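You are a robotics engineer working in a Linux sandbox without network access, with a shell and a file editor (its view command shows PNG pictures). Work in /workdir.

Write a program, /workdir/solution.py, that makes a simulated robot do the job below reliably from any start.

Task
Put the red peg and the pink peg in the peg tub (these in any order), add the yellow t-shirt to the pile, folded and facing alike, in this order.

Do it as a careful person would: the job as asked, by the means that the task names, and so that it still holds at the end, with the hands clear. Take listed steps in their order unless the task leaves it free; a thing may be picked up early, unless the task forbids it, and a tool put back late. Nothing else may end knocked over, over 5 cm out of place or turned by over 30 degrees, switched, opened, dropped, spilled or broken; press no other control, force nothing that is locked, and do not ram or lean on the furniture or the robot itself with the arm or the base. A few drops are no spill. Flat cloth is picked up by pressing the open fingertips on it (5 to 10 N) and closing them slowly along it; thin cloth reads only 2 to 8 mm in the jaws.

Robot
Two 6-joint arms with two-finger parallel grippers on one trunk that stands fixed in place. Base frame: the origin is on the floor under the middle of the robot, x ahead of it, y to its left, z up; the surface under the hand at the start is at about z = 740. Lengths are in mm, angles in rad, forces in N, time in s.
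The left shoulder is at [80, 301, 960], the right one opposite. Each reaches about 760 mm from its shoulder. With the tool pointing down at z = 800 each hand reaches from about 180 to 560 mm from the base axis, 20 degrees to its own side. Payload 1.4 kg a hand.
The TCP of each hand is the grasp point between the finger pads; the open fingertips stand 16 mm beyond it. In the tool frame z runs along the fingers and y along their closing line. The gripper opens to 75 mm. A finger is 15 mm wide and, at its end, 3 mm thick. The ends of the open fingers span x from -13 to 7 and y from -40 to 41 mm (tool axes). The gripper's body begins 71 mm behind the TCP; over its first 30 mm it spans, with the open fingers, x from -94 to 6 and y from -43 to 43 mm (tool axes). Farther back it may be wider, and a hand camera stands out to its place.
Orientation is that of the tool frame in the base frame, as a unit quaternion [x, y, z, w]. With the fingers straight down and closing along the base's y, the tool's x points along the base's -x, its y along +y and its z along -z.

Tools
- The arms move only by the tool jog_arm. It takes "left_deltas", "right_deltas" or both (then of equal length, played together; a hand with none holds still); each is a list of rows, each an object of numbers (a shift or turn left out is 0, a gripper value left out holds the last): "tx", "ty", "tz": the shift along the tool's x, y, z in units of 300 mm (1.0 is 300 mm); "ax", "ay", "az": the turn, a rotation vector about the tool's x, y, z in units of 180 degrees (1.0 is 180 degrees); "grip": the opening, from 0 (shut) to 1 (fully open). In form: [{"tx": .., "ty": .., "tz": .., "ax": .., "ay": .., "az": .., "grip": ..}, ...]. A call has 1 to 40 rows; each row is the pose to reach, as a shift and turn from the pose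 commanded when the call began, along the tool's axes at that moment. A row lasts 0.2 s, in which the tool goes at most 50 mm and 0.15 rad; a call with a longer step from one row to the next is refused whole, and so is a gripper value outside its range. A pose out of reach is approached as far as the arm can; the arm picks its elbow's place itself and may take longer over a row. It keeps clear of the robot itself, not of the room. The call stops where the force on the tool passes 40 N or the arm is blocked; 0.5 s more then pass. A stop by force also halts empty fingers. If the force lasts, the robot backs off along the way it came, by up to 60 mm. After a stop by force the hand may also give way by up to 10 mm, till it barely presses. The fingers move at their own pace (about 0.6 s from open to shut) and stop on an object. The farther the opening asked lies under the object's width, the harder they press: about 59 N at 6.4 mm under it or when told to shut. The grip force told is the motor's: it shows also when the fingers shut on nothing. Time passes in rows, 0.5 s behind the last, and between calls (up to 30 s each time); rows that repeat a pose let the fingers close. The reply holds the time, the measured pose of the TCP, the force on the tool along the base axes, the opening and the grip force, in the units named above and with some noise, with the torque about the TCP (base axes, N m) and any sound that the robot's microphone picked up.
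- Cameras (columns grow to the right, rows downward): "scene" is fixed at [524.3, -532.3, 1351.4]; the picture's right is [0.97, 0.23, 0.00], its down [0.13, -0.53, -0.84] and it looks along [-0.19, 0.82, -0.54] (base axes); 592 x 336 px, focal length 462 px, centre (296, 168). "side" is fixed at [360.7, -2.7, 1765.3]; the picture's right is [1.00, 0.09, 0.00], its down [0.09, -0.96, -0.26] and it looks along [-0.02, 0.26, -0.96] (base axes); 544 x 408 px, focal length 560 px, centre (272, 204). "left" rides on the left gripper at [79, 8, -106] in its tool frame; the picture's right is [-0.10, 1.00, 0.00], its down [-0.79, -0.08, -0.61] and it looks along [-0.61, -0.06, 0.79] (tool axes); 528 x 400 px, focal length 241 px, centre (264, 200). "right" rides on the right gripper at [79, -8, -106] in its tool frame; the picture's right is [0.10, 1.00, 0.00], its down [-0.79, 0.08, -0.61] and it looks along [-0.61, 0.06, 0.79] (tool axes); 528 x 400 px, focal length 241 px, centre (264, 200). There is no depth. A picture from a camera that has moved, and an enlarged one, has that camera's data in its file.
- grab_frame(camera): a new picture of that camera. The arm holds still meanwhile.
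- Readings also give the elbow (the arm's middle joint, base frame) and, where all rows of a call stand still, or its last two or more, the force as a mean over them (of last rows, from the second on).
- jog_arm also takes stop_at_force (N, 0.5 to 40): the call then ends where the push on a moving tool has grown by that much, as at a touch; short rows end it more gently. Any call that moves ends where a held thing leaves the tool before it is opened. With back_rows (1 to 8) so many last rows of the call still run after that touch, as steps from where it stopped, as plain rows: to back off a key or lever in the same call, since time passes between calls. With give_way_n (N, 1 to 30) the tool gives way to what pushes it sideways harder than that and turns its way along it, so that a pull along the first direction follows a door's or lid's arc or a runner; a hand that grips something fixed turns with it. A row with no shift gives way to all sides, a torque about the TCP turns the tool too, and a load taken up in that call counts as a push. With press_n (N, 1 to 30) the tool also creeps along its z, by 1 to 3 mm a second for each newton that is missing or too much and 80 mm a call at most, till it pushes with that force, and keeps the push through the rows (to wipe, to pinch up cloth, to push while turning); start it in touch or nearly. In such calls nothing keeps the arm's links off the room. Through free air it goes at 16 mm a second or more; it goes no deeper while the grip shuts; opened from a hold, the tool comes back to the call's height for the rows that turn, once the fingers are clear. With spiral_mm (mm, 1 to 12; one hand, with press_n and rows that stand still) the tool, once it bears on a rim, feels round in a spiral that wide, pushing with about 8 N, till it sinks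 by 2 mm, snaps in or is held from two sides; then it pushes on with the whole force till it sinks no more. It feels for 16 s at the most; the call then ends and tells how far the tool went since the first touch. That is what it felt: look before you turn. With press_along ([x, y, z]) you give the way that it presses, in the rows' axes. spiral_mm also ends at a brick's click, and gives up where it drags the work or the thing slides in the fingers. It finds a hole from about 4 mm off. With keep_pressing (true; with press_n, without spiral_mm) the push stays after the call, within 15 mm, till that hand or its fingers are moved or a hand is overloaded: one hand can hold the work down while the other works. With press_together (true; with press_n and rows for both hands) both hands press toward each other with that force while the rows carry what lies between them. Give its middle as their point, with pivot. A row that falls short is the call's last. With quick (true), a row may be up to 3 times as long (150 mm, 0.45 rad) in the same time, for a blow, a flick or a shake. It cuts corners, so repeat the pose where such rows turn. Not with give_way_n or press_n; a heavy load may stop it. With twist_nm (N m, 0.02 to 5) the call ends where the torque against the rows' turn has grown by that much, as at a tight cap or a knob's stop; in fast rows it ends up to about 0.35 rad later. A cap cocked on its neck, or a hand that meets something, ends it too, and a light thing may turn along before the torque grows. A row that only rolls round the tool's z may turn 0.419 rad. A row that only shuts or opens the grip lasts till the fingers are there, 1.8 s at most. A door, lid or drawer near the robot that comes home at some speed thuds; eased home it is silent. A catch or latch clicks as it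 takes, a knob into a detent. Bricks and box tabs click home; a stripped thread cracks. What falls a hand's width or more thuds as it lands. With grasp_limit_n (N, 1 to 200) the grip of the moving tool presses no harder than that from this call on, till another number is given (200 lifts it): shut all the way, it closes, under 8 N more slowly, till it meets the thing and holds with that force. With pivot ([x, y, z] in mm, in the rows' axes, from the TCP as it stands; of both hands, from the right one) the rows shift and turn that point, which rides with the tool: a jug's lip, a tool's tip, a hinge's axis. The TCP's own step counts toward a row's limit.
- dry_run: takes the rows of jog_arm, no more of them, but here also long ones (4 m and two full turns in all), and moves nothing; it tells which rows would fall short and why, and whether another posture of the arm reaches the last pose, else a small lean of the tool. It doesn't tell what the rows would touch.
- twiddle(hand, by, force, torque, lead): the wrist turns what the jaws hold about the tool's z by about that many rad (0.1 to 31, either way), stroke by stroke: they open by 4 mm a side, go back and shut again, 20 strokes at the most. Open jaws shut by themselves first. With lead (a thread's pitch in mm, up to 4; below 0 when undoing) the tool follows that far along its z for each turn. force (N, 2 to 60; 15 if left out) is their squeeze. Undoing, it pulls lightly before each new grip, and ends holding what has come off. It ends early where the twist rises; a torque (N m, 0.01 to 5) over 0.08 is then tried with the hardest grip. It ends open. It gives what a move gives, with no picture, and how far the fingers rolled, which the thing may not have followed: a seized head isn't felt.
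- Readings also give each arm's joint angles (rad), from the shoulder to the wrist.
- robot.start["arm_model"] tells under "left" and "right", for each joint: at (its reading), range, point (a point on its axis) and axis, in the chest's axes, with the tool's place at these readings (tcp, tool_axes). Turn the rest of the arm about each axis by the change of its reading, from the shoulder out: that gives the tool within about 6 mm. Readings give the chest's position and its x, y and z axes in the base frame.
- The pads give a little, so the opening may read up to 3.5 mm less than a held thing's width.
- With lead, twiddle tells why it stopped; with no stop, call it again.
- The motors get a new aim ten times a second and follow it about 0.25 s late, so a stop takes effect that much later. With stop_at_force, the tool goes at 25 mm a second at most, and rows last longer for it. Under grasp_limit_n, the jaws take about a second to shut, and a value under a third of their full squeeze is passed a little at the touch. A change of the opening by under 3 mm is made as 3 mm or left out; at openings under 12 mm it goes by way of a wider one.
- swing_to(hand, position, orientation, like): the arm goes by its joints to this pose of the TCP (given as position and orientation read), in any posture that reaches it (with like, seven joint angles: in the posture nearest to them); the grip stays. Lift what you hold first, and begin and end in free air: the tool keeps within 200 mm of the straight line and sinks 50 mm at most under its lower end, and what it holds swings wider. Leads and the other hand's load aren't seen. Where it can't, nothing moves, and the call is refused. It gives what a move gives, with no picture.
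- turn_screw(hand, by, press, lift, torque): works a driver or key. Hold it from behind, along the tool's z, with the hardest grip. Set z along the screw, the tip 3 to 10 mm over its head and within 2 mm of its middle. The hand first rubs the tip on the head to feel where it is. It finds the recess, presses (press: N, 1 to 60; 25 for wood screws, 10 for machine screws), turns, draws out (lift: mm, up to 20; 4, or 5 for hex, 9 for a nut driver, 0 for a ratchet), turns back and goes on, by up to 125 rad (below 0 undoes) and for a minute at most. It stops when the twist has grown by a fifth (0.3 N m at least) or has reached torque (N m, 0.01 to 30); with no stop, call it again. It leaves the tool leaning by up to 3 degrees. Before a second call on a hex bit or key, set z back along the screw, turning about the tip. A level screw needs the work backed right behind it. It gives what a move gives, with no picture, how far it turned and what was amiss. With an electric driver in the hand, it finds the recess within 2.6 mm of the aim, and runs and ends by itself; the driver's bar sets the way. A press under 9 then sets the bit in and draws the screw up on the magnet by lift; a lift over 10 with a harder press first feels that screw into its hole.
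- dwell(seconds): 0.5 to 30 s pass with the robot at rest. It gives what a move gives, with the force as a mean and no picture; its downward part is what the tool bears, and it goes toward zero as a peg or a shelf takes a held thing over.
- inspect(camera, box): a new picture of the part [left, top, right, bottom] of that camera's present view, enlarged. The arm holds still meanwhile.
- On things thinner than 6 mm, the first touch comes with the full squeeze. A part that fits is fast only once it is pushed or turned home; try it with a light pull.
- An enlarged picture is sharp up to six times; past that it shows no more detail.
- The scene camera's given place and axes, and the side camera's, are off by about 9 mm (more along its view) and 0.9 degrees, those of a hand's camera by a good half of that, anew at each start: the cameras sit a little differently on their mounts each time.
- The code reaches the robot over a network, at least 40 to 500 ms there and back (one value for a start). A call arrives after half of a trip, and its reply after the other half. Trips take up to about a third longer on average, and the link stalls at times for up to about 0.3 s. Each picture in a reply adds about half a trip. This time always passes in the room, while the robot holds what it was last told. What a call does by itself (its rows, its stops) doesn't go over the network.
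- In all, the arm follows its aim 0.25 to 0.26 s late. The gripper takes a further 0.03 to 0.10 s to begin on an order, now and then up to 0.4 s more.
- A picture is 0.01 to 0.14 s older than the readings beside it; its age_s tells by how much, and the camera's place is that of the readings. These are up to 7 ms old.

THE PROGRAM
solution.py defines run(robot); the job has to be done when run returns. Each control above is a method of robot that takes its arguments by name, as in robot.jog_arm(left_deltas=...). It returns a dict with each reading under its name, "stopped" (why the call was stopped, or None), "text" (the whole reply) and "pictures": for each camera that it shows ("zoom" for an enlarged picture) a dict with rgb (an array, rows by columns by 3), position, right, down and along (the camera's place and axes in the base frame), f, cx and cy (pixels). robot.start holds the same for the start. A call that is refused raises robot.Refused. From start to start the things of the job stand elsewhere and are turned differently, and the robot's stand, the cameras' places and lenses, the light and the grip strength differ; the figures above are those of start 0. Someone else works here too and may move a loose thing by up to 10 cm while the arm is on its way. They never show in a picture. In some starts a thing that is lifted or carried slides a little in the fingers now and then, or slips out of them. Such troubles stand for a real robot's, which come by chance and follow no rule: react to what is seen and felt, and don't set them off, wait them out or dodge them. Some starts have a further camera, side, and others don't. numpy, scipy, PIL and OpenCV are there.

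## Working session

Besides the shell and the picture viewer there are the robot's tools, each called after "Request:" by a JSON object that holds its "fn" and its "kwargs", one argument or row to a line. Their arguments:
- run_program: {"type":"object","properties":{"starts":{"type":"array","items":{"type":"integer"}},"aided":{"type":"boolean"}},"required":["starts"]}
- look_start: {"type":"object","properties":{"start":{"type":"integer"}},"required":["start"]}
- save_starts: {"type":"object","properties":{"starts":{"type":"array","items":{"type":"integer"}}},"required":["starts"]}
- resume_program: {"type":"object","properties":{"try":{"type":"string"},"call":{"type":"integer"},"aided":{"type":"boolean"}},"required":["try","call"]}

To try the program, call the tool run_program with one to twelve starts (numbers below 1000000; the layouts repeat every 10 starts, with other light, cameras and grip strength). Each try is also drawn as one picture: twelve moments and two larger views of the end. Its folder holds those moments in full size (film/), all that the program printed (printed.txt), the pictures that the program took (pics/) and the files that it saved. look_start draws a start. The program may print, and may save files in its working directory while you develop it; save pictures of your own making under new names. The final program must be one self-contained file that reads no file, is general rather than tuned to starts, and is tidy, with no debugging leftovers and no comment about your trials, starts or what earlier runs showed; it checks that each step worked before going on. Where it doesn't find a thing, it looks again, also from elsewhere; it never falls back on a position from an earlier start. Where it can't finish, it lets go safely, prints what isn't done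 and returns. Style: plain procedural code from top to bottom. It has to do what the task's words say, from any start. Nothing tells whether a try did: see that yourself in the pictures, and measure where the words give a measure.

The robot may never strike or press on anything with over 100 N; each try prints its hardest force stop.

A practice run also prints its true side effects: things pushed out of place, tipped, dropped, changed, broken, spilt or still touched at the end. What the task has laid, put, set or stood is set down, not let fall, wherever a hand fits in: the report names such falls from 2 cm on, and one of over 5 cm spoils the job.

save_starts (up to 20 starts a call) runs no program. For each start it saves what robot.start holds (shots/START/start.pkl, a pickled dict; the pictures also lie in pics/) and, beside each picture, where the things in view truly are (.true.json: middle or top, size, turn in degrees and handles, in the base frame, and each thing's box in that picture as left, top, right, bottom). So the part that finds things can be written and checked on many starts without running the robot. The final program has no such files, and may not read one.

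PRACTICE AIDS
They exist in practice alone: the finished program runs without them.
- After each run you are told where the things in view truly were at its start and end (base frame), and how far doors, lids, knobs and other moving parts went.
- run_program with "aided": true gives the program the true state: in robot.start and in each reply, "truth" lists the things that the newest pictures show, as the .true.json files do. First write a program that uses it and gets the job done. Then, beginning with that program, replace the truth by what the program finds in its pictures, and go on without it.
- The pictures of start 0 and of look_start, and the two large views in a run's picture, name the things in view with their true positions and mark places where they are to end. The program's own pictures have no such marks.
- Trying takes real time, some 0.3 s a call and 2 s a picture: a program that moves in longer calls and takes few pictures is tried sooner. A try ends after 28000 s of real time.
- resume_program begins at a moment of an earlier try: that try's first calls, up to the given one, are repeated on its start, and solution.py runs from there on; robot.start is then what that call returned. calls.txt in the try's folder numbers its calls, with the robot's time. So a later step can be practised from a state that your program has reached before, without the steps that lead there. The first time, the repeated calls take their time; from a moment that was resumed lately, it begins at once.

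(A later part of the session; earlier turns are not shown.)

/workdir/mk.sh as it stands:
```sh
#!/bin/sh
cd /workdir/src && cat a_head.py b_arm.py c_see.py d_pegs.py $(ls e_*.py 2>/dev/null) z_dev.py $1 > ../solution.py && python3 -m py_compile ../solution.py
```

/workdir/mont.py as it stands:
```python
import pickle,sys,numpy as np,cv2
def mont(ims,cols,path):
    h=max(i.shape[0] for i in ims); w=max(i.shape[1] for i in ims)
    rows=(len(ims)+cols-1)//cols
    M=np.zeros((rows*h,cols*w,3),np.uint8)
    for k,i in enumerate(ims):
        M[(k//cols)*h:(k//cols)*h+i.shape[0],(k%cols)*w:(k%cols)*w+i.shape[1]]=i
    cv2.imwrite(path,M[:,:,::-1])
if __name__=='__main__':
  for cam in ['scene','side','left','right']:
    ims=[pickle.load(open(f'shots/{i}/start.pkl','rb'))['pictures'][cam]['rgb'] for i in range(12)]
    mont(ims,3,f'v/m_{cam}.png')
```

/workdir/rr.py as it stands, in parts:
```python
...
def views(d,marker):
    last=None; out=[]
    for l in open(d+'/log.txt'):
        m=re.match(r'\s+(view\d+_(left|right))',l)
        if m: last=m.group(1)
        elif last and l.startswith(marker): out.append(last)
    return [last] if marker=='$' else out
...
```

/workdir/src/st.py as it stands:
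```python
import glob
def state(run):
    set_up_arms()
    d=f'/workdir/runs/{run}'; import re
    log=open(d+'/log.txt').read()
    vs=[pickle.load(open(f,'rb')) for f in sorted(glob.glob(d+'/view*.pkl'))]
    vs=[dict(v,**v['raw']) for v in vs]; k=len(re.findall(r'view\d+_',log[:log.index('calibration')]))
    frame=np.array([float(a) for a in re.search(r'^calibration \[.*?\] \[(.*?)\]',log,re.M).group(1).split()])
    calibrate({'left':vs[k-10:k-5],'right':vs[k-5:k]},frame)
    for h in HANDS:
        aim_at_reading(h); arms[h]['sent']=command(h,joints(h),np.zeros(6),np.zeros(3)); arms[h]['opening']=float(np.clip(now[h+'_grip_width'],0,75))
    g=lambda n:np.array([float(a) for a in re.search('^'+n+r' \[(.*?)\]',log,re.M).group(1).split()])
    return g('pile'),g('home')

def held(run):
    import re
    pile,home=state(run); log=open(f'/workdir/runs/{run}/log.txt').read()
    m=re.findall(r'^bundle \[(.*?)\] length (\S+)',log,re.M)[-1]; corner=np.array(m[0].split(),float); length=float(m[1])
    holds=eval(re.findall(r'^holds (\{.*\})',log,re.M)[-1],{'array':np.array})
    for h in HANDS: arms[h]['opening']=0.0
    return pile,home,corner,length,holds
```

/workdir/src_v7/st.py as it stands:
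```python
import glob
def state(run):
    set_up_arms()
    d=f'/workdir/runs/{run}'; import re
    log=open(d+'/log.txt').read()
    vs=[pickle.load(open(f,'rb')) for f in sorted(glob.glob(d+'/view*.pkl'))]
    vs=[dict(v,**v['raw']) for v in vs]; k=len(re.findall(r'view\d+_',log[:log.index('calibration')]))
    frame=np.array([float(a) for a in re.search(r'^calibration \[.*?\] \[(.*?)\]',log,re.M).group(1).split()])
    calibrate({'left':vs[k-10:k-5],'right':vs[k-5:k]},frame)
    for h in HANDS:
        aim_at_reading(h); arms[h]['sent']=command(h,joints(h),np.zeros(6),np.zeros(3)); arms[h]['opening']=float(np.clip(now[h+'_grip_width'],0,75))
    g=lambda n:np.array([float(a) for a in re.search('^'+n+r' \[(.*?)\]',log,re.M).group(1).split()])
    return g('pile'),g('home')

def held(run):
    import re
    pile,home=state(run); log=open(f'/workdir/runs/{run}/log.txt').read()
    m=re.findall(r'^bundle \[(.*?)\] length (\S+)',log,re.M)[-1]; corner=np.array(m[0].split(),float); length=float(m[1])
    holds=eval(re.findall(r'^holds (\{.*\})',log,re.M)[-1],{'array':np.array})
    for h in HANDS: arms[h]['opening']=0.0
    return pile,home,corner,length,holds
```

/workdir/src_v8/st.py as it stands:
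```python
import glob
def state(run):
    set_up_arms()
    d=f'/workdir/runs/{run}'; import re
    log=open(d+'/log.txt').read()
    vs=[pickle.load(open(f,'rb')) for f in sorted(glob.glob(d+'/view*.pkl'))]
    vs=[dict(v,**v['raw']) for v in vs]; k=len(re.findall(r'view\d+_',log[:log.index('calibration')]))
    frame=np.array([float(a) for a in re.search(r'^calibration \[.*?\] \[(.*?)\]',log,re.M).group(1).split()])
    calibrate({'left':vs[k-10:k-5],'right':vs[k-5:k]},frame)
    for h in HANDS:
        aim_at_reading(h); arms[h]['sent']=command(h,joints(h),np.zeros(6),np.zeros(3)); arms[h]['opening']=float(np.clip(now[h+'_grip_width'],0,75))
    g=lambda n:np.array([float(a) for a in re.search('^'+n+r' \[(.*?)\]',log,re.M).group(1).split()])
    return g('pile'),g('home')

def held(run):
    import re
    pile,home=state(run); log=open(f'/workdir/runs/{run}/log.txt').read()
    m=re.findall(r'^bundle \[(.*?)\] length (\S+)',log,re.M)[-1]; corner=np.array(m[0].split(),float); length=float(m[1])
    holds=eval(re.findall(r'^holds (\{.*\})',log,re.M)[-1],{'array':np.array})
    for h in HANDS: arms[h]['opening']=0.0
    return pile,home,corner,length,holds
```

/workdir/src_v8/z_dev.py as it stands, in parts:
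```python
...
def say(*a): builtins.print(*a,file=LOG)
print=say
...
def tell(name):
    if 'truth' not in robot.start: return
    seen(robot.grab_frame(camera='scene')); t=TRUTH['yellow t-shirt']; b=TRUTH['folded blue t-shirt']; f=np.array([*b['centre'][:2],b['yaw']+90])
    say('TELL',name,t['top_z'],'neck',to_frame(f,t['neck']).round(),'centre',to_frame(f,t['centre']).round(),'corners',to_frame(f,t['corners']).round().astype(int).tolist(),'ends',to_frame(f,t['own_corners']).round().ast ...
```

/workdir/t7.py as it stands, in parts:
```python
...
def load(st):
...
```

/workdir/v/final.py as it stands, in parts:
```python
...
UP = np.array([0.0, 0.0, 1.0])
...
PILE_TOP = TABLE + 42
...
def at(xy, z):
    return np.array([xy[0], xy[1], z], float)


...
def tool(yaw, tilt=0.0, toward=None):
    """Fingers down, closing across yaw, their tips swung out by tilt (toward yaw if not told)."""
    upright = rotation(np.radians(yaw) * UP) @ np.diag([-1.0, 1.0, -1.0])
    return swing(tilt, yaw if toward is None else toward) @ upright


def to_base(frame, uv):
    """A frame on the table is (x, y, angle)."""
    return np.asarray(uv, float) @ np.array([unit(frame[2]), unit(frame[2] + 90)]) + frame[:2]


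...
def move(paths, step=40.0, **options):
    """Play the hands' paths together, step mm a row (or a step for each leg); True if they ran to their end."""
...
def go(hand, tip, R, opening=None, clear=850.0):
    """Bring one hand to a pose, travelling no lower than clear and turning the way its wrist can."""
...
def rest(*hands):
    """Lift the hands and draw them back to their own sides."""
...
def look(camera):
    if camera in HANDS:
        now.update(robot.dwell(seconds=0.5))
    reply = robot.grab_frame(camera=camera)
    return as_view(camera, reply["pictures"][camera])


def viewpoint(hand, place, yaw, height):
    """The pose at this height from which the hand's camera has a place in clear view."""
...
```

```bash
cd /workdir; grep -E "^ALL|push2" runs/050_start146/log.txt | cut -c1-260; python3 - <<'EOF'
import glob,cv2
from mont import mont
ims=[cv2.imread(f)[...,::-1].copy() for f in sorted(glob.glob('runs/050_start146/pics/*_left.png'))[-3:]]+[cv2.resize(cv2.imread(f)[...,::-1].copy(),(528,400)) for f in sorted(glob.glob('runs/050_start146/pics/*_scene.png'))[-4:-1]]
mont(ims,3,'v/p.png')
EOF
```

```text
ALL start blue [415.0, 272.0, 771.0] -80.0 [761.0, 782.0] white rel [1. 9.] -1.0 [738.0, 762.0] yellow rel [-10.  -4.] neck [107.  -6.] [[-97, -105], [99, -94], [92, 89], [-122, 73]] 815.0
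  push2:1437 t=350.0 r=1376 |l [441 140 744] e[ 8 -3  4] F[-3  2  8] w74.9 
  push2:1440 t=352.2 r=1380 |l [434 175 756] e[ 7 -2  1] F[11 -6 -3] w75.0 
ALL touch blue [415.0, 272.0, 771.0] -80.0 [761.0, 782.0] white rel [1. 9.] -1.0 [738.0, 762.0] yellow rel [-10.  -4.] neck [107.  -6.] [[-97, -105], [99, -94], [92, 89], [-122, 73]] 815.0
  push2:1442 t=354.7 r=1437 |l [429 253 760] e[14 -9  5] F[ 9 -6 -1] w75.0 
ALL part4 blue [397.0, 337.0, 771.0] -70.0 [761.0, 782.0] white rel [-1. -2.] -2.0 [738.0, 762.0] yellow rel [-11.   3.] neck [106.  -0.] [[-100, -96], [98, -88], [92, 96], [-122, 82]] 815.0
  push2:1442 t=358.5 r=1520 |l [403 332 761] e[ 16 -10   6] F[ 8 -4 -1] w75.0 
ALL part7 blue [376.0, 419.0, 771.0] -74.0 [761.0, 782.0] white rel [ 2. -3.] -4.0 [738.0, 762.0] yellow rel [-11.   8.] neck [106.   7.] [[-99, -91], [99, -80], [90, 103], [-124, 87]] 815.0
  push2:1442 t=362.7 r=1610 |l [356 439 760] e[12 -9  5] F[ 6 -5  6] w75.0 
ALL part11 blue [371.0, 534.0, 771.0] -93.0 [761.0, 782.0] white rel [  4. -20.] -5.0 [738.0, 762.0] yellow rel [-12.  17.] neck [105.  18.] [[-100, -83], [99, -70], [88, 113], [-125, 95]] 815.0
  push2:1445 t=366.0 r=1644 |l [351 422 869] e[7 2 4] F[ 1 -2 -4] w75.0 
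ALL off blue [372.0, 535.0, 771.0] -93.0 [761.0, 782.0] white rel [  3. -20.] -6.0 [738.0, 762.0] yellow rel [-13.  17.] neck [104.  16.] [[-101, -81], [97, -71], [88, 113], [-125, 96]] 815.0
```

View /workdir/v/p.png

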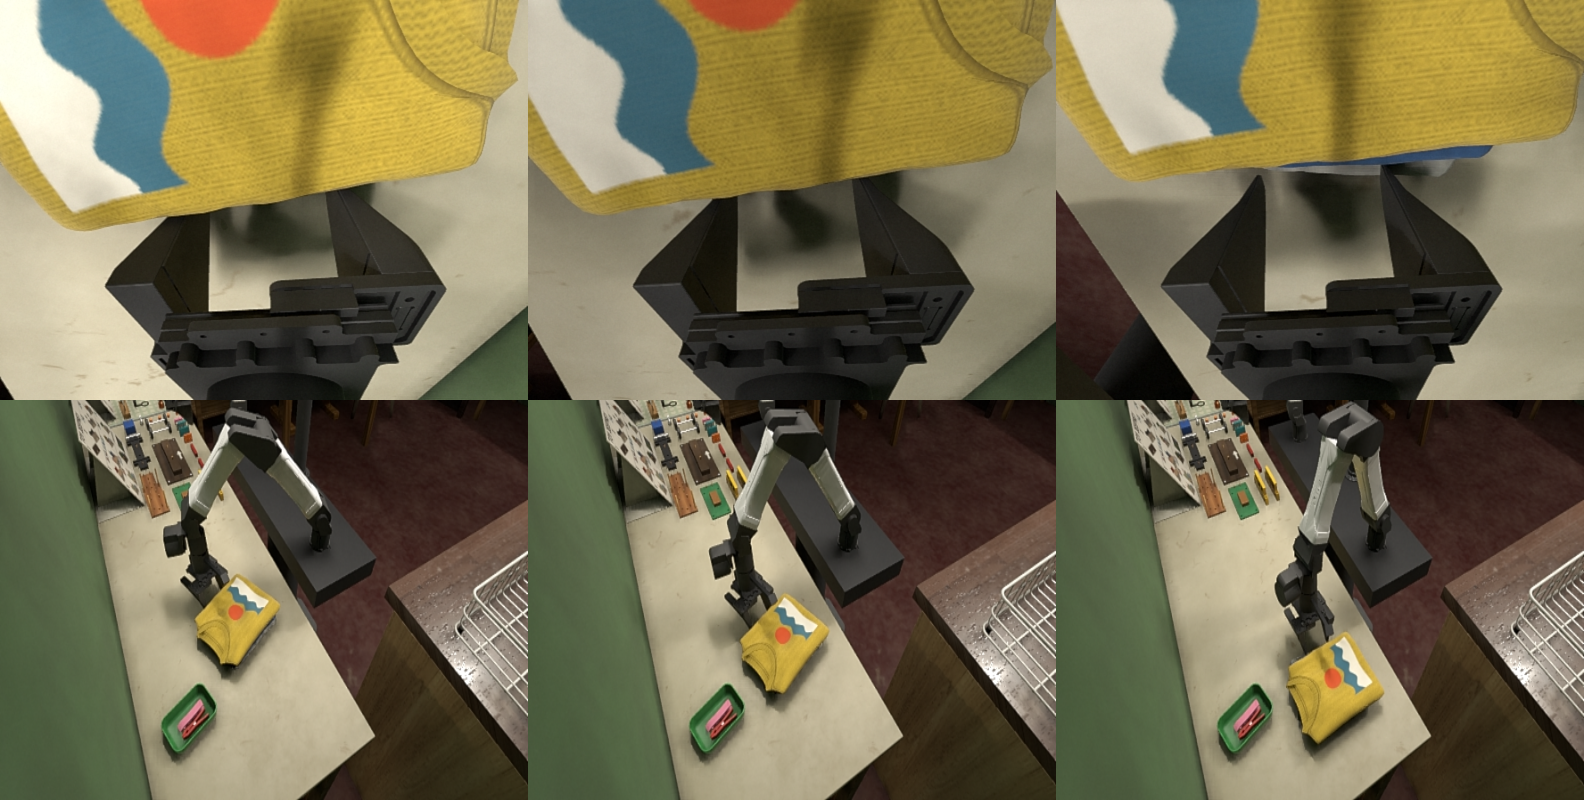

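```bash
cd /workdir && sed -i 's/^    push2(pile,home.*/    push2(pile,home,lift=3,parts=((1,6),(6,11)))/' src/x14.py && ./mk.sh "st.py x14.py" && echo ok
```

```text
ok
```

Request:
{"fn": "resume_program", "kwargs": {
  "try": "046_start146",
  "call": 180,
  "aided": true
}}

```text
start 146: the program ran to its end; ended at 364 s after 15 calls; force stops 0; side effects: none; picture: runs/051_start146/film.png
truly, at the start (base frame, mm): red peg middle [276.0, 341.0, 748.0], turned -11.0 degrees; peg tub middle [609.0, 493.0, 757.0], turned -164.0 degrees; pink peg middle [375.0, 341.0, 748.0], turned 0.0 degrees; yellow t-shirt middle [441.0, 150.0, 742.0], its own corners (two of the hem, then the upper outer ends) [[210.0, -17.0, 742.0], [210.0, 316.0, 742.0], [556.0, 402.0, 743.0], [556.0, -103.0, 743.0]], the middle of its top edge [644.0, 150.0, 742.0], 100% lying open; folded blue t-shirt middle [351.0, 541.0, 771.0], turned -90.0 degrees; folded white t-shirt middle [349.0, 543.0, 750.0], turned -93.0 degrees; side panel middle [287.0, -245.0, 768.0], turned -90.0 degrees; side panel middle [235.0, -245.0, 768.0], turned -90.0 degrees; green roof middle [375.0, -241.0, 750.0], turned -90.0 degrees
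truly, at the end (base frame, mm): red peg middle [603.0, 509.0, 752.0], turned 16.0 degrees; peg tub middle [610.0, 493.0, 757.0], turned -164.0 degrees; pink peg middle [608.0, 486.0, 753.0], turned 16.0 degrees; yellow t-shirt middle [334.0, 533.0, 793.0], its own corners (two of the hem, then the upper outer ends) [[417.0, 554.0, 783.0], [433.0, 509.0, 791.0], [372.0, 587.0, 804.0], [361.0, 607.0, 808.0]], the middle of its top edge [451.0, 538.0, 783.0], 28% lying open; folded blue t-shirt middle [345.0, 531.0, 771.0], turned -86.0 degrees; folded white t-shirt middle [346.0, 536.0, 750.0], turned -86.0 degrees; long bench middle [245.0, -400.0, 749.0], turned -90.0 degrees; side panel middle [287.0, -245.0, 768.0], turned -90.0 degrees; side panel middle [235.0, -245.0, 768.0], turned -90.0 degrees; long bench middle [245.0, -515.0, 749.0], turned -90.0 degrees; green roof middle [375.0, -241.0, 750.0], turned -90.0 degrees; floor board middle [498.0, -345.0, 779.0], turned -90.0 degrees; driver seat middle [245.0, -610.0, 757.0], turned -90.0 degrees; windscreen frame middle [245.0, -665.0, 768.0], turned -90.0 degrees; leaflet middle [643.0, -510.0, 873.0], turned -90.0 degrees
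```

```bash
cd /workdir; grep -E "^ALL|push2" runs/051_start146/log.txt | cut -c1-260
```

```text
ALL start blue [415.0, 272.0, 771.0] -80.0 [761.0, 782.0] white rel [1. 9.] -1.0 [738.0, 762.0] yellow rel [-10.  -4.] neck [107.  -6.] [[-97, -105], [99, -94], [92, 89], [-122, 73]] 815.0
  push2:1437 t=350.0 r=14 |l [442 139 744] e[ 8 -4  4] F[0 1 7] w75.0 
  push2:1440 t=352.0 r=19 |l [433 175 749] e[ 7 -2  2] F[10 -6 -3] w75.0 
ALL touch blue [415.0, 272.0, 771.0] -80.0 [761.0, 782.0] white rel [1. 9.] -1.0 [738.0, 762.0] yellow rel [-10.  -4.] neck [107.  -6.] [[-97, -105], [99, -94], [92, 89], [-122, 73]] 815.0
  push2:1442 t=355.7 r=116 |l [405 308 748] e[ 8 -7  1] F[ 9 -4 -4] w75.0 
ALL part6 blue [376.0, 392.0, 771.0] -70.0 [761.0, 782.0] white rel [-1.  1.] 0.0 [738.0, 762.0] yellow rel [-10.   1.] neck [107.  -3.] [[-99, -98], [98, -90], [93, 94], [-122, 81]] 815.0
  push2:1442 t=360.6 r=172 |l [344 442 745] e[ 0 -7 -2] F[ 7 -1 -4] w75.0 
ALL part11 blue [345.0, 531.0, 771.0] -86.0 [761.0, 782.0] white rel [1. 5.] 0.0 [738.0, 762.0] yellow rel [-11.   3.] neck [106.  -1.] [[-101, -95], [97, -89], [93, 95], [-122, 83]] 815.0
  push2:1445 t=363.9 r=191 |l [352 424 870] e[8 4 5] F[ 0 -1 -4] w75.0 
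ALL off blue [345.0, 531.0, 771.0] -86.0 [761.0, 782.0] white rel [1. 5.] 0.0 [738.0, 762.0] yellow rel [-11.   3.] neck [106.  -0.] [[-100, -95], [97, -88], [93, 96], [-122, 83]] 815.0
```

```bash
cd /workdir && sed -i 's/^    push2(pile,home.*/    push2(pile,home,lift=3,step=24,parts=((1,11),))/' src/x14.py && ./mk.sh "st.py x14.py" && echo ok
```

```text
ok
```

Request:
{"fn": "resume_program", "kwargs": {
  "try": "046_start146",
  "call": 180,
  "aided": true
}}

```text
start 146: the program ran to its end; ended at 360 s after 11 calls; force stops 0; side effects: none; picture: runs/052_start146/film.png
truly, at the start (base frame, mm): red peg middle [276.0, 341.0, 748.0], turned -11.0 degrees; peg tub middle [609.0, 493.0, 757.0], turned -164.0 degrees; pink peg middle [375.0, 341.0, 748.0], turned 0.0 degrees; yellow t-shirt middle [441.0, 150.0, 742.0], its own corners (two of the hem, then the upper outer ends) [[210.0, -17.0, 742.0], [210.0, 316.0, 742.0], [556.0, 402.0, 743.0], [556.0, -103.0, 743.0]], the middle of its top edge [644.0, 150.0, 742.0], 100% lying open; folded blue t-shirt middle [351.0, 541.0, 771.0], turned -90.0 degrees; folded white t-shirt middle [349.0, 543.0, 750.0], turned -93.0 degrees; side panel middle [287.0, -245.0, 768.0], turned -90.0 degrees; side panel middle [235.0, -245.0, 768.0], turned -90.0 degrees; green roof middle [375.0, -241.0, 750.0], turned -90.0 degrees
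truly, at the end (base frame, mm): red peg middle [603.0, 509.0, 752.0], turned 16.0 degrees; peg tub middle [610.0, 493.0, 757.0], turned -164.0 degrees; pink peg middle [608.0, 486.0, 753.0], turned 16.0 degrees; yellow t-shirt middle [334.0, 531.0, 793.0], its own corners (two of the hem, then the upper outer ends) [[417.0, 553.0, 783.0], [433.0, 507.0, 791.0], [372.0, 585.0, 804.0], [360.0, 605.0, 808.0]], the middle of its top edge [451.0, 536.0, 783.0], 28% lying open; folded blue t-shirt middle [345.0, 532.0, 771.0], turned -86.0 degrees; folded white t-shirt middle [346.0, 538.0, 750.0], turned -85.0 degrees; long bench middle [245.0, -400.0, 749.0], turned -90.0 degrees; side panel middle [287.0, -245.0, 768.0], turned -90.0 degrees; side panel middle [235.0, -245.0, 768.0], turned -90.0 degrees; long bench middle [245.0, -515.0, 749.0], turned -90.0 degrees; green roof middle [375.0, -241.0, 750.0], turned -90.0 degrees; floor board middle [498.0, -345.0, 779.0], turned -90.0 degrees; driver seat middle [245.0, -610.0, 757.0], turned -90.0 degrees; windscreen frame middle [245.0, -665.0, 768.0], turned -90.0 degrees; leaflet middle [643.0, -510.0, 873.0], turned -90.0 degrees
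```

```bash
cd /workdir && sed -i 's/^    push2(pile,home.*/    push2(pile,home,lift=3,step=13,tilt=-22,parts=((1,11),))/' src/x14.py && ./mk.sh "st.py x14.py" && echo ok
```

```text
ok
```

Request:
{"fn": "resume_program", "kwargs": {
  "try": "046_start146",
  "call": 180,
  "aided": true
}}

```text
start 146: the program ran to its end; ended at 362 s after 11 calls; force stops 0; side effects: none; picture: runs/053_start146/film.png
truly, at the start (base frame, mm): red peg middle [276.0, 341.0, 748.0], turned -11.0 degrees; peg tub middle [609.0, 493.0, 757.0], turned -164.0 degrees; pink peg middle [375.0, 341.0, 748.0], turned 0.0 degrees; yellow t-shirt middle [441.0, 150.0, 742.0], its own corners (two of the hem, then the upper outer ends) [[210.0, -17.0, 742.0], [210.0, 316.0, 742.0], [556.0, 402.0, 743.0], [556.0, -103.0, 743.0]], the middle of its top edge [644.0, 150.0, 742.0], 100% lying open; folded blue t-shirt middle [351.0, 541.0, 771.0], turned -90.0 degrees; folded white t-shirt middle [349.0, 543.0, 750.0], turned -93.0 degrees; side panel middle [287.0, -245.0, 768.0], turned -90.0 degrees; side panel middle [235.0, -245.0, 768.0], turned -90.0 degrees; green roof middle [375.0, -241.0, 750.0], turned -90.0 degrees
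truly, at the end (base frame, mm): red peg middle [603.0, 509.0, 752.0], turned 16.0 degrees; peg tub middle [610.0, 493.0, 757.0], turned -164.0 degrees; pink peg middle [608.0, 486.0, 753.0], turned 16.0 degrees; yellow t-shirt middle [332.0, 524.0, 793.0], its own corners (two of the hem, then the upper outer ends) [[414.0, 546.0, 783.0], [431.0, 501.0, 791.0], [369.0, 578.0, 804.0], [357.0, 598.0, 808.0]], the middle of its top edge [449.0, 529.0, 783.0], 28% lying open; folded blue t-shirt middle [341.0, 527.0, 771.0], turned -86.0 degrees; folded white t-shirt middle [342.0, 536.0, 750.0], turned -87.0 degrees; long bench middle [245.0, -400.0, 749.0], turned -90.0 degrees; side panel middle [287.0, -245.0, 768.0], turned -90.0 degrees; side panel middle [235.0, -245.0, 768.0], turned -90.0 degrees; long bench middle [245.0, -515.0, 749.0], turned -90.0 degrees; green roof middle [375.0, -241.0, 750.0], turned -90.0 degrees; floor board middle [498.0, -345.0, 779.0], turned -90.0 degrees; driver seat middle [245.0, -610.0, 757.0], turned -90.0 degrees; windscreen frame middle [245.0, -665.0, 768.0], turned -90.0 degrees; leaflet middle [643.0, -510.0, 873.0], turned -90.0 degrees
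```

```bash
cd /workdir; grep -hE "^ALL|push2" runs/052_start146/log.txt runs/053_start146/log.txt | cut -c1-260
```

```text
ALL start blue [415.0, 272.0, 771.0] -80.0 [761.0, 782.0] white rel [1. 9.] -1.0 [738.0, 762.0] yellow rel [-10.  -4.] neck [107.  -6.] [[-97, -105], [99, -94], [92, 89], [-122, 73]] 815.0
  push2:1437 t=349.9 r=13 |l [441 139 744] e[ 7 -4  4] F[-4  3  7] w74.9 
  push2:1440 t=351.9 r=16 |l [433 175 747] e[ 6 -2  1] F[11 -6 -4] w75.0 
ALL touch blue [415.0, 272.0, 771.0] -80.0 [761.0, 782.0] white rel [1. 9.] -1.0 [738.0, 762.0] yellow rel [-10.  -4.] neck [107.  -6.] [[-97, -105], [99, -94], [92, 89], [-122, 73]] 815.0
  push2:1442 t=356.6 r=73 |l [344 442 745] e[ 0 -6 -1] F[ 7 -1 -4] w75.0 
ALL part11 blue [344.0, 532.0, 771.0] -86.0 [761.0, 782.0] white rel [2. 5.] 0.0 [738.0, 762.0] yellow rel [-10.  -0.] neck [107.  -4.] [[-100, -98], [98, -91], [93, 92], [-122, 79]] 815.0
  push2:1445 t=359.9 r=89 |l [354 424 871] e[10  3  6] F[-1 -1 -5] w75.0 
ALL off blue [345.0, 532.0, 771.0] -86.0 [761.0, 782.0] white rel [1. 6.] 1.0 [738.0, 762.0] yellow rel [-11.  -0.] neck [106.  -3.] [[-101, -98], [97, -91], [92, 93], [-122, 79]] 815.0
ALL start blue [415.0, 272.0, 771.0] -80.0 [761.0, 782.0] white rel [1. 9.] -1.0 [738.0, 762.0] yellow rel [-10.  -4.] neck [107.  -6.] [[-97, -105], [99, -94], [92, 89], [-122, 73]] 815.0
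  push2:1437 t=350.2 r=10 |l [440 139 746] e[ 7 -4  6] F[-8  5  9] w75.0 
  push2:1440 t=352.2 r=11 |l [432 175 749] e[ 5 -2  0] F[12 -8 -4] w75.0 
ALL touch blue [415.0, 272.0, 771.0] -80.0 [761.0, 782.0] white rel [1. 9.] -1.0 [738.0, 762.0] yellow rel [-10.  -4.] neck [107.  -6.] [[-97, -105], [99, -94], [92, 89], [-122, 73]] 815.0
  push2:1442 t=358.9 r=85 |l [343 442 746] e[-1 -6 -2] F[ 7 -2 -4] w75.0 
ALL part11 blue [341.0, 527.0, 771.0] -86.0 [761.0, 782.0] white rel [2. 9.] 0.0 [738.0, 762.0] yellow rel [-9. -3.] neck [108.  -6.] [[-97, -102], [100, -92], [93, 91], [-121, 75]] 815.0
  push2:1445 t=362.2 r=107 |l [354 426 872] e[10  6  7] F[ 1 -2 -4] w75.0 
ALL off blue [341.0, 527.0, 771.0] -86.0 [761.0, 782.0] white rel [2. 9.] -1.0 [738.0, 762.0] yellow rel [-9. -2.] neck [108.  -6.] [[-98, -101], [99, -92], [93, 91], [-121, 76]] 815.0
```

```bash
cd /workdir && cat > an8.py <<'EOF'
import glob,re,sys,pickle,numpy as np
from rr import views
np.set_printoptions(suppress=True,linewidth=200)
def rel(t,n):
    b=t['folded blue t-shirt']; a=np.radians(b['yaw']+90); d=np.array(t[n]['centre'][:2])-b['centre'][:2]
    return np.array([d@[np.cos(a),np.sin(a)],d@[-np.sin(a),np.cos(a)],t[n].get('yaw',b['yaw'])-b['yaw']]).round().astype(int)
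for r in sys.argv[1:]:
    for d in sorted(glob.glob(f'runs/{r}_start*')):
        log=open(d+'/log.txt').read()
        try: vs=[views(d,'home')[0],views(d,'placed')[0],views(d,'$')[0]]
        except: continue
        ts=[pickle.load(open(f'{d}/{n}.pkl','rb'))['truth'] for n in vs]
        z=re.findall(r'push_pile:\d+ t=\S+ r=\S+ \|l \[\s*(\d+)\s+(\d+)\s+(\d+)\] e\[(.*?)\]',log)
        z=[(int(a[2])) for i,a in enumerate(z) if i%3<2]
        print(d[5:],'home',ts[0]['folded blue t-shirt']['centre'][:2],'white rel',*[rel(t,'folded white t-shirt') for t in ts],'yellow',rel(ts[1],'yellow t-shirt')[:2],rel(ts[2],'yellow t-shirt')[:2],z)
EOF
python3 an8.py 038 044 046
```

```text
038_start80 home [376.0, 452.0] white rel [-2  4 -3] [ 2  6 -1] [-1 -3  0] yellow [ -7 -25] [ -8 -25] [742, 756, 742, 750]
038_start81 home [378.0, 548.0] white rel [-2  0 -3] [ 1 12  0] [0 0 0] yellow [5 1] [ 8 10] [747, 760, 744, 752]
038_start82 home [401.0, 462.0] white rel [ 1  6 -3] [ 1  2 -2] [ 1  5 -2] yellow [-14   1] [-15   4] [741, 745, 743, 745]
038_start83 home [384.0, 492.0] white rel [ 1  8 -2] [ 1  1 -2] [ 1  5 -1] yellow [-8 -2] [-8  3] [740, 752, 742, 751]
038_start84 home [403.0, 480.0] white rel [ 1  9 -3] [ 2  7 -2] [ 1  1 -3] yellow [-8 -5] [-7  5] [744, 756, 744, 760]
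038_start85 home [373.0, 487.0] white rel [-2  3 -2] [-1  9 -1] [0 3 0] yellow [-1 -2] [-1  5] [742, 758, 743, 752]
038_start86 home [351.0, 541.0] white rel [-2  2 -3] [ 2 17  1] [3 3 0] yellow [-6  1] [-4 12] [744, 761, 743, 754]
038_start87 home [385.0, 492.0] white rel [ 1  9 -2] [ 1  5 -2] [ 0  5 -2] yellow [-7 -3] [-9 -2] [744, 755, 745, 751]
038_start88 home [397.0, 542.0] white rel [ 1  9 -2] [ 1  2 -2] [1 0 0] yellow [ -3 -11] [-2 -8] [743, 753, 743, 759]
038_start89 home [391.0, 433.0] white rel [ 1  8 -3] [ 1  4 -2] [ 2  6 -1] yellow [ 2 -1] [2 3] [741, 750, 742, 751]
038_start98 home [397.0, 542.0] white rel [ 1  9 -2] [ 1  5 -3] [ 0  0 -1] yellow [-11  -1] [-11   9] [742, 755, 742, 756]
038_start99 home [391.0, 433.0] white rel [ 1  8 -3] [ 1  4 -3] [1 4 0] yellow [-7 -3] [-9 -4] [741, 751, 744, 752]
044_start100 home [376.0, 452.0] white rel [-2  4 -3] [ 2 11 -1] [ 0  3 -1] yellow [-12  -5] [-13   1] [743, 759, 744, 753]
044_start101 home [378.0, 548.0] white rel [-2  0 -3] [ 1  7 -1] [-2 -2 -1] yellow [-5 -2] [-4  9] [745, 757, 743, 753]
044_start102 home [401.0, 462.0] white rel [ 1  6 -3] [ 1  4 -2] [ 1  5 -1] yellow [-9 -4] [-10   1] [741, 752, 743, 751]
044_start103 home [384.0, 492.0] white rel [ 1  8 -2] [ 1  4 -3] [1 6 0] yellow [-4  4] [-2  9] [742, 752, 744, 753]
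044_start104 home [403.0, 480.0] white rel [ 1  9 -3] [ 2 17  0] [3 6 0] yellow [-16   0] [-17   8] [744, 759, 744, 753]
044_start105 home [373.0, 487.0] white rel [-2  3 -2] [ 0  5 -1] [1 2 0] yellow [-17 -10] [-16  -9] [743, 757, 743, 751]
044_start106 home [351.0, 541.0] white rel [-2  2 -3] [ 2  7 -2] [2 2 0] yellow [-15 -12] [-15  -7] [742, 756, 741, 749]
044_start107 home [386.0, 492.0] white rel [ 0  9 -2] [ 1  7 -2] [ 1  7 -1] yellow [ -9 -11] [-9 -6] [744, 756, 745, 753]
044_start108 home [397.0, 542.0] white rel [ 1  9 -2] [ 2  6 -2] [-1 -1  0] yellow [-13  -8] [-13  -7] [744, 756, 743, 756]
044_start109 home [391.0, 433.0] white rel [ 1  8 -3] [ 2  7 -2] [ 1  4 -1] yellow [-12   0] [-12   7] [739, 751, 741, 755]
044_start110 home [376.0, 452.0] white rel [-2  4 -3] [ 1 12  0] [1 4 0] yellow [-7 -5] [-8  1] [743, 760, 744, 753]
044_start112 home [401.0, 462.0] white rel [ 1  6 -3] [ 2  2 -2] [ 2  3 -1] yellow [-16  -9] [-16  -9] [741, 752, 743, 752]
046_start124 home [403.0, 480.0] white rel [ 1  9 -3] [ 3 18  0] [ 4  3 -2] yellow [-8 -3] [-6  6] [743, 758, 744, 756]
046_start140 home [376.0, 452.0] white rel [-2  4 -3] [ 1 14  0] [2 3 0] yellow [ 3 -2] [3 4] [743, 760, 744, 754]
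046_start142 home [401.0, 462.0] white rel [ 1  6 -3] [ 1  3 -3] [ 2  6 -1] yellow [-5  7] [-5 15] [742, 752, 744, 752]
046_start145 home [373.0, 487.0] white rel [-2  3 -2] [ 2  4 -3] [ 1  2 -1] yellow [-7 -1] [-8  6] [742, 751, 742, 752]
046_start146 home [351.0, 541.0] white rel [-2  2 -3] [ 1  9 -1] [  0 -14  -3] yellow [-10  -4] [-10  14] [743, 760, 743, 761]
046_start147 home [386.0, 492.0] white rel [ 0  9 -2] [ 1  6 -2] [ 0  1 -2] yellow [-17   0] [-18  11] [745, 757, 746, 760]
046_start148 home [397.0, 542.0] white rel [ 1  9 -2] [ 1  3 -2] [ 0  0 -1] yellow [-11  -1] [-10   7] [742, 754, 742, 757]
```

```bash
cd /workdir && grep -lE "def (wipe|smooth|stroke|iron|brush)" -r src* runs/*/solution.py 2>/dev/null | head; grep -hE "^def " runs/0[2-4]*/solution.py | sort | uniq -c | sort -n | head -70 | awk '{print $1,$3}' | tr '\n' ' '; python3 - <<'EOF'
import sys,glob,json,cv2,numpy as np
from mont import mont
ims=[]
for s in (200,201,205,209,212,208):
    d=f'runs/049_start{s}'
    f=sorted(glob.glob(d+'/pics/*_left.png'))[-1]; j=json.load(open(f[:-3]+'json')); rgb=cv2.imread(f)[...,::-1]
    A=np.array([j['right'],j['down'],j['along']]).T
    def top(cx,cy,half,res):
        X,Y=np.meshgrid(np.arange(cx+half,cx-half,-res),np.arange(cy+half,cy-half,-res),indexing='ij')
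        q=(np.dstack([X,Y,X*0+800])-j['position'])@A; p=q[...,:2]/np.maximum(q[...,2:],1e-3)*j['f']+[j['cx'],j['cy']]-.5
        return cv2.remap(np.ascontiguousarray(rgb),np.clip(p,-9,9000).astype('f4'),None,cv2.INTER_CUBIC),X,Y
    im,X,Y=top(420,400,330,3); i=im.astype(float)+1; m=(i[...,2]/i[...,1]<0.5)&(i[...,0]/i[...,1]>0.9)&(i[...,0]/i[...,1]<1.5)&(i[...,0]>60)
    im=top(np.median(X[m])-10,np.median(Y[m]),140,.6)[0]; im=np.clip(im*(215/np.percentile(im.max(2),90)),0,255).astype('u1')
    cv2.putText(im,d[-8:],(4,14),0,.5,(255,255,255)); ims.append(im)
mont(ims,3,'v/p.png')
EOF
```

```text
1 held(run): 1 nudge(pile,shift,push,ahead): 1 tour(): 2 fold_side(frame, 2 pats(hand,pile,places,R,push=8,opening=40.0,hold=2): 2 pinch(edges, 2 press_down(grips, 2 rolled(R,roll): 2 spacing(pr,Rr,Rl,dy=0): 3 allp(n): 3 pat(hand,pile,u,v,R,push=8,z=12,hold=5,opening=40.0): 3 push2(pile,goal,step,parts): 3 tell(pile,name,side=True): 5 run(robot): 10 state(run): 14 pinch(edges): 15 pinch(edges, 17 holds_cloth(hand): 20 find_peg(name, 20 glimpses(view, 20 search(name, 24 fetch(frame,pile): 24 finish(frame,view,near,pile): 24 prepare(frame): 29 drag(holds, 29 fold_left_side(frame): 29 fold_right_sleeve(frame, 29 side_fold_path(hand, 29 take_side(frame, 31 find_pile(near): 31 find_things(view, 31 fit_shirt(views, 31 measure_bundle(view, 31 over_fold(reach, 40 misfit_on_pile(pile): 53 realign(hand): 66 lay_on_pile(corner, 66 leave_on_pile(pile): 66 take_bundle(corner): 67 lies_neatly(pile): 70 tell(name): 72 lay_on_pile(corner, 83 sideview(near): 85 from_quaternion(q): 94 press_flat(pile): 107 add_to_pile(frame, 107 aim_again(hand, 107 carry(paths, 107 drag_by_side(frame, 107 edge_at(points, 107 find_flat_shirt(frame, 107 find_pile(near, 107 find_things(view, 107 fit_shirt(views, 107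 fold_shirt(frame): 107 fold_side(frame, 107 let_go_safely(): 107 measure_bundle(frame): 107 move_pile(pile, 107 over_fold(reach, 107 over_grip(grip, 107 pile_route(pile, 107 pinch(grips): 107 seam_place(frame): 107 side_hands(side): 107 sweep(hand, 107 take_side(frame, 107 turn_over(frame, 114 as_view(camera,picture): 114 devlook(*cams): 
```

View /workdir/v/p.png

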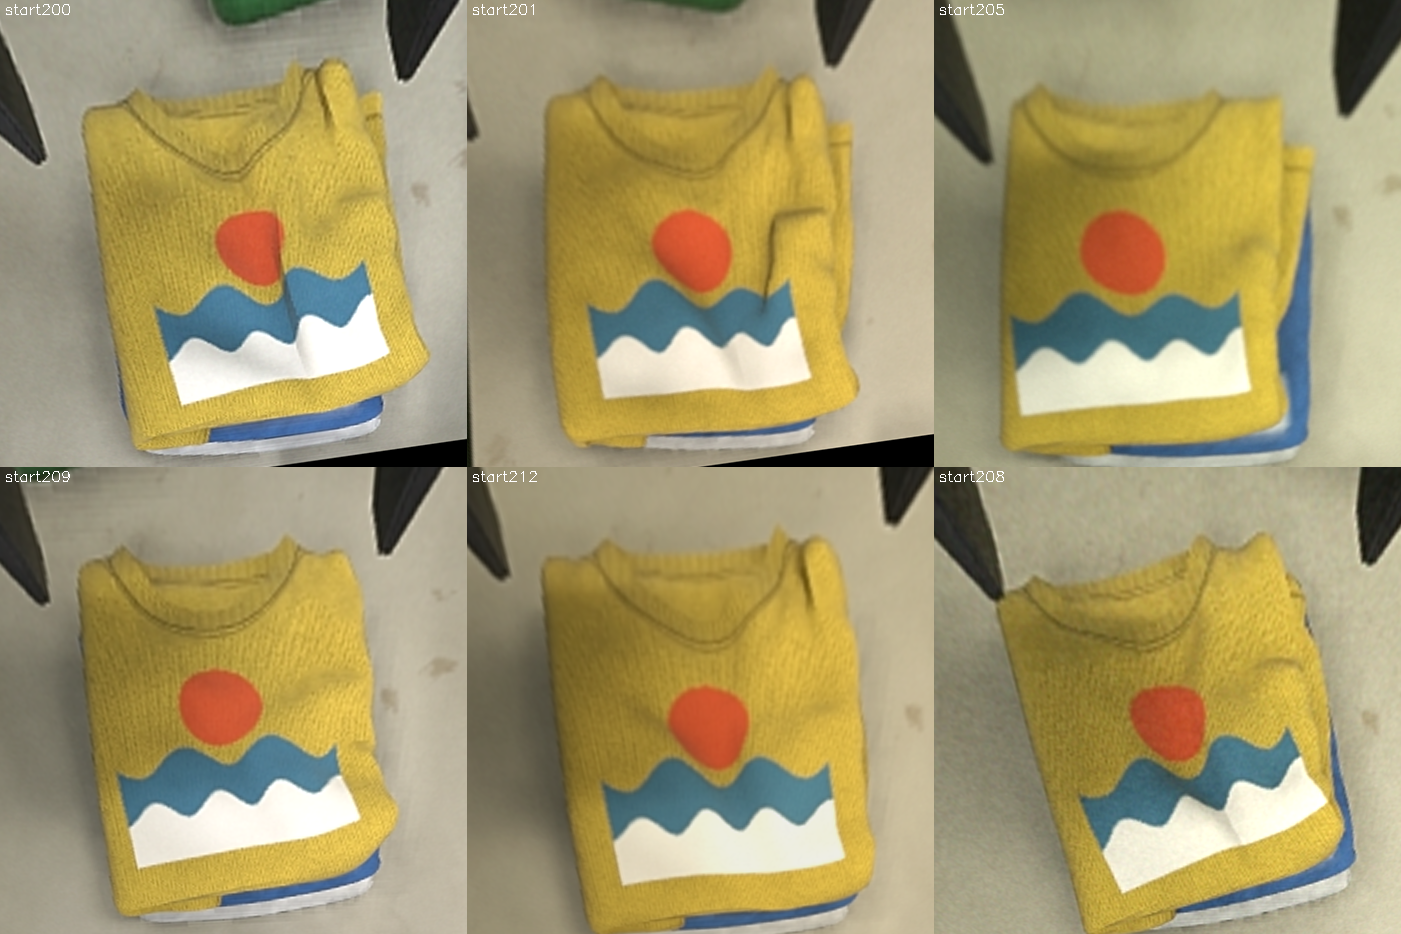

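```bash
cd /workdir && python3 rr.py 7 1.3 "(-145,145,-135,135,800)" 044,046 placed && grep -c "" runs/044_start100/log.txt
```

```text
19
192
```

View /workdir/v/p.png

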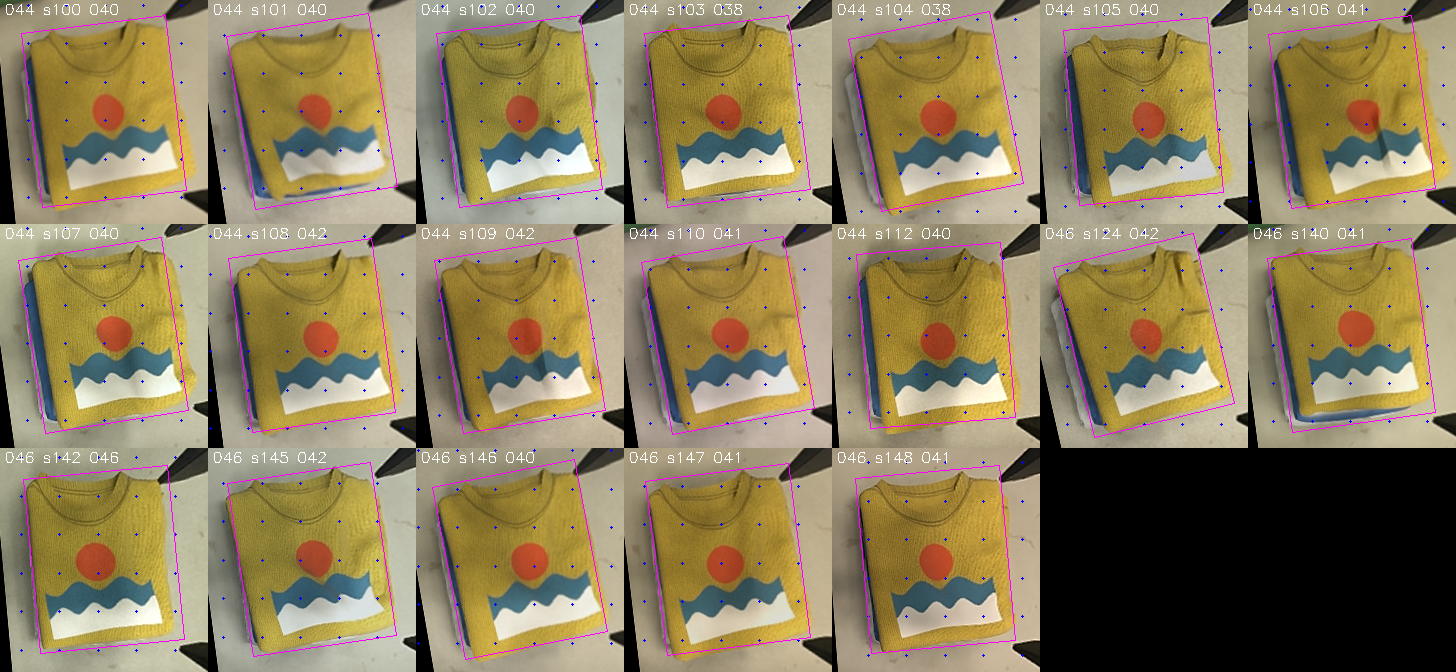

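```bash
cd /workdir && for d in runs/044_start* runs/046_start*; do echo "$(basename $d) $(grep -E '^holds \[' $d/log.txt | tail -1) $(grep -E '^holds \{' $d/log.txt | tail -1 | sed 's/array//g; s/\.[0-9]*//g') $(grep -E 'leave_on_pile' $d/log.txt | sed -n 2p | grep -oE 'w[0-9.]+') $(grep -c MISSED $d/log.txt)"; done; grep -nE "carry|leave_on|press_flat|TELL" runs/046_start124/log.txt | tail -14 | cut -c1-200; tail -32 runs/046_start124/calls.txt | head -16
```

```text
044_start100 holds [7.6, 6.9] holds {'right': ([ 31, -21]), 'left': ([178, -39])} w4.0 1
044_start101 holds [5.8, 7.4] holds {'right': ([ 47, -36]), 'left': ([179, -36])} w5.5 1
044_start102 holds [7.0, 7.3] holds {'right': ([ 32, -20]), 'left': ([171, -51])} w6.6 1
044_start103 holds [7.0, 2.9] holds {'right': ([ 31 , -25]), 'left': ([170 , -50])} w6.7 1
044_start104 holds [7.7, 4.3] holds {'right': ([ 30  , -22]), 'left': ([168, -56])} w7.4 1
044_start105 holds [5.2, 5.9] holds {'right': ([ 32, -22]), 'left': ([171, -44])} w4.8 1
044_start106 holds [6.3, 7.2] holds {'right': ([ 32 , -23]), 'left': ([175, -43])} w6.0 1
044_start107 holds [7.7, 8.1] holds {'right': ([ 49, -36]), 'left': ([172, -51 ])} w7.2 1
044_start108 holds [7.5, 6.3] holds {'right': ([ 33, -22]), 'left': ([171, -52])} w6.9 1
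044_start109 holds [4.9, 6.7] holds {'right': ([ 34, -22]), 'left': ([175, -45])} w4.7 2
044_start110 holds [7.2, 4.6] holds {'right': ([ 33 , -22]), 'left': ([173, -48])} w6.8 1
044_start112 holds [6.2, 4.5] holds {'right': ([ 34, -22]), 'left': ([174, -44])} w4.8 1
046_start124 holds [8.1, 6.9] holds {'right': ([ 34, -23]), 'left': ([167, -51])} w7.5 1
046_start140 holds [4.8, 4.5] holds {'right': ([ 33, -23]), 'left': ([174, -39])} w4.8 1
046_start141    0
046_start142 holds [7.8, 5.1] holds {'right': ([ 32, -22]), 'left': ([175, -39])} w4.9 0
046_start145 holds [6.8, 6.9] holds {'right': ([ 33, -24]), 'left': ([170, -45 ])} w6.5 2
046_start146 holds [5.0, 4.8] holds {'right': ([ 33, -21]), 'left': ([175, -35 ])} w4.8 0
046_start147 holds [7.3, 6.3] holds {'right': ([ 32, -23 ]), 'left': ([175, -37])} w4.3 0
046_start148 holds [7.5, 6.1] holds {'right': ([ 32, -22]), 'left': ([174, -38])} w5.1 0
132:  carry:932 t=232.7 r=859 |l [478  82 755] e[-3 -1 -2] F[-8  3  3] w2.7 |r [ 491 -109  753] e[-5  2 -4] F[-9 -3  3] w2.4 
155:TELL bundle 778.0 neck [  62. -247.] centre [ -62. -252.] corners [[-179, -367], [-2, -396], [74, -159], [-135, -127]] ends [[-3, -392], [35, -224], [-40, -284], [-46, -321]] 0.38
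170:  carry:932 t=302.9 r=1213 |r [318 360 941] e[ -1  -2 -13] F[1 1 4] w6.3 |l [449 386 923] e[-3 -1 -4] F[ 0 -1  4] w7.8 
171:  carry:932 t=307.4 r=1263 |r [365 179 800] e[2 1 0] F[1 2 4] w6.3 |l [488 223 800] e[-3  0  0] F[-13   4   2] w7.8 
172:  leave_on_pile:1255 t=315.4 r=1363 |r [397  54 873] e[3 6 3] F[-9 -5 -1] w22.2 
174:  leave_on_pile:1252 t=320.4 r=1430 |l [488 217 801] e[-4 -5  1] F[-1  1  3] w7.5 
175:  leave_on_pile:1255 t=324.1 r=1461 |l [515 100 856] e[ -8   8 -14] F[ 2 -2 -2] w21.6 
177:TELL laid 828.0 neck [107.  -0.] centre [-6. -1.] corners [[-91, -97], [86, -88], [94, 95], [-115, 64]] ends [[84, 25], [81, -24], [31, 48], [17, 77]] 0.26
179:  press_flat:1265 t=334.1 r=1491 |r [338 191 851] e[-2  2  6] F[ 3  3 -4] w0.0 
180:  press_flat:1265 t=337.7 r=1510 |r [384 196 850] e[ 2 -3  5] F[ 1  2 -4] w0.0 
181:  press_flat:1265 t=341.5 r=1535 |r [459 217 854] e[4 1 9] F[-1  1 -3] w0.0 
182:  press_flat:1267 t=343.6 r=1539 |r [460  60 884] e[-3  4  4] F[ 0  0 -4] w39.9 
184:TELL pressed 817.0 neck [106.  -1.] centre [-8. -3.] corners [[-98, -97], [84, -96], [94, 94], [-109, 71]] ends [[84, 24], [81, -25], [31, 48], [18, 76]] 0.27
205:TELL end 817.0 neck [107.   6.] centre [-6.  6.] corners [[-100, -85], [84, -88], [96, 101], [-108, 81]] ends [[85, 32], [81, -17], [32, 56], [19, 84]] 0.27
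166 302.9 s jog_arm
167 307.4 s jog_arm
168 315.4 s jog_arm
169 318.4 s jog_arm
170 320.4 s jog_arm
171 324.1 s jog_arm
172 327.0 s jog_arm
173 327.1 s grab_frame
174 330.7 s jog_arm
175 334.1 s jog_arm
176 337.7 s jog_arm
177 341.5 s jog_arm
178 343.6 s jog_arm
179 346.8 s jog_arm
180 346.9 s grab_frame
181 350.1 s jog_arm
```

```bash
cd /workdir/src && cat > x15.py <<'EOF'
def shot(pile,n):
    tell(n); go('left',*viewpoint('left',to_base(pile,(0,-70)),pile[2]-85,1000),75.0); look('left'); say('SHOT',n); rest('left')
def wipe(pile,us,v0=-20,v1=-105,z=14,push=3,tilt=58,step=10):
    R = tool(pile[2] - 4, tilt, pile[2] + 80)
    P=lambda u,v,h: at(to_base(pile,(u,v)),PILE_TOP+h)
    go('right',P(us[0],v0,80),R,0.0)
    for u in us:
        move({'right':[(P(u,v0,60),R,None),(P(u,v0,z+12),R,None),(P(u,v0,z),R,None,-UP*push)]},step=(30,10,4))
        move({'right':[(P(u,v1,z),R,None,-UP*push)]},step=step)
        move({'right':[(P(u,v1-15,60),R,None)]},step=15)
    move({"right": [(at(to_base(pile, (0, -200)), 880), tool(0, 25, 60), 40.0)]}); rest('right')
def main():
    pile,home=state('046_start124'); say('pile',pile,home); shot(pile,'start')
    wipe(pile,[85],z=18,push=0); shot(pile,'w85 z18')
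    wipe(pile,[85],z=12,push=3); shot(pile,'w85 z12')
    wipe(pile,[25,-35,-85],z=12,push=3); shot(pile,'rest z12')
EOF
cd .. && ./mk.sh "st.py x15.py" && echo ok
```

```text
ok
```

Request:
{"fn": "resume_program", "kwargs": {
  "try": "046_start124",
  "call": 179,
  "aided": true
}}

```text
start 124: the program ran to its end; ended at 360 s after 6 calls; force stops 0; side effects: tee pile was pushed out of place; picture: runs/054_start124/film.png
truly, at the start (base frame, mm): red peg middle [295.0, 330.0, 748.0], turned 8.0 degrees; peg tub middle [663.0, 443.0, 757.0], turned 142.0 degrees; pink peg middle [411.0, 286.0, 748.0], turned -7.0 degrees; yellow t-shirt middle [491.0, 100.0, 742.0], its own corners (two of the hem, then the upper outer ends) [[259.0, -67.0, 742.0], [260.0, 266.0, 742.0], [606.0, 352.0, 743.0], [606.0, -153.0, 743.0]], the middle of its top edge [694.0, 100.0, 742.0], 100% lying open; folded blue t-shirt middle [403.0, 480.0, 771.0], turned -81.0 degrees; folded white t-shirt middle [403.0, 489.0, 750.0], turned -84.0 degrees; side panel middle [285.0, -295.0, 768.0], turned -90.0 degrees; side panel middle [337.0, -295.0, 768.0], turned -90.0 degrees; green roof middle [425.0, -291.0, 750.0], turned -90.0 degrees
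truly, at the end (base frame, mm): red peg middle [671.0, 456.0, 752.0], turned -42.0 degrees; peg tub middle [664.0, 443.0, 757.0], turned 142.0 degrees; pink peg middle [648.0, 442.0, 752.0], turned -33.0 degrees; yellow t-shirt middle [412.0, 241.0, 794.0], its own corners (two of the hem, then the upper outer ends) [[497.0, 285.0, 783.0], [503.0, 236.0, 796.0], [440.0, 298.0, 804.0], [422.0, 323.0, 802.0]], the middle of its top edge [523.0, 264.0, 783.0], 27% lying open; folded blue t-shirt middle [419.0, 245.0, 771.0], turned -79.0 degrees
```

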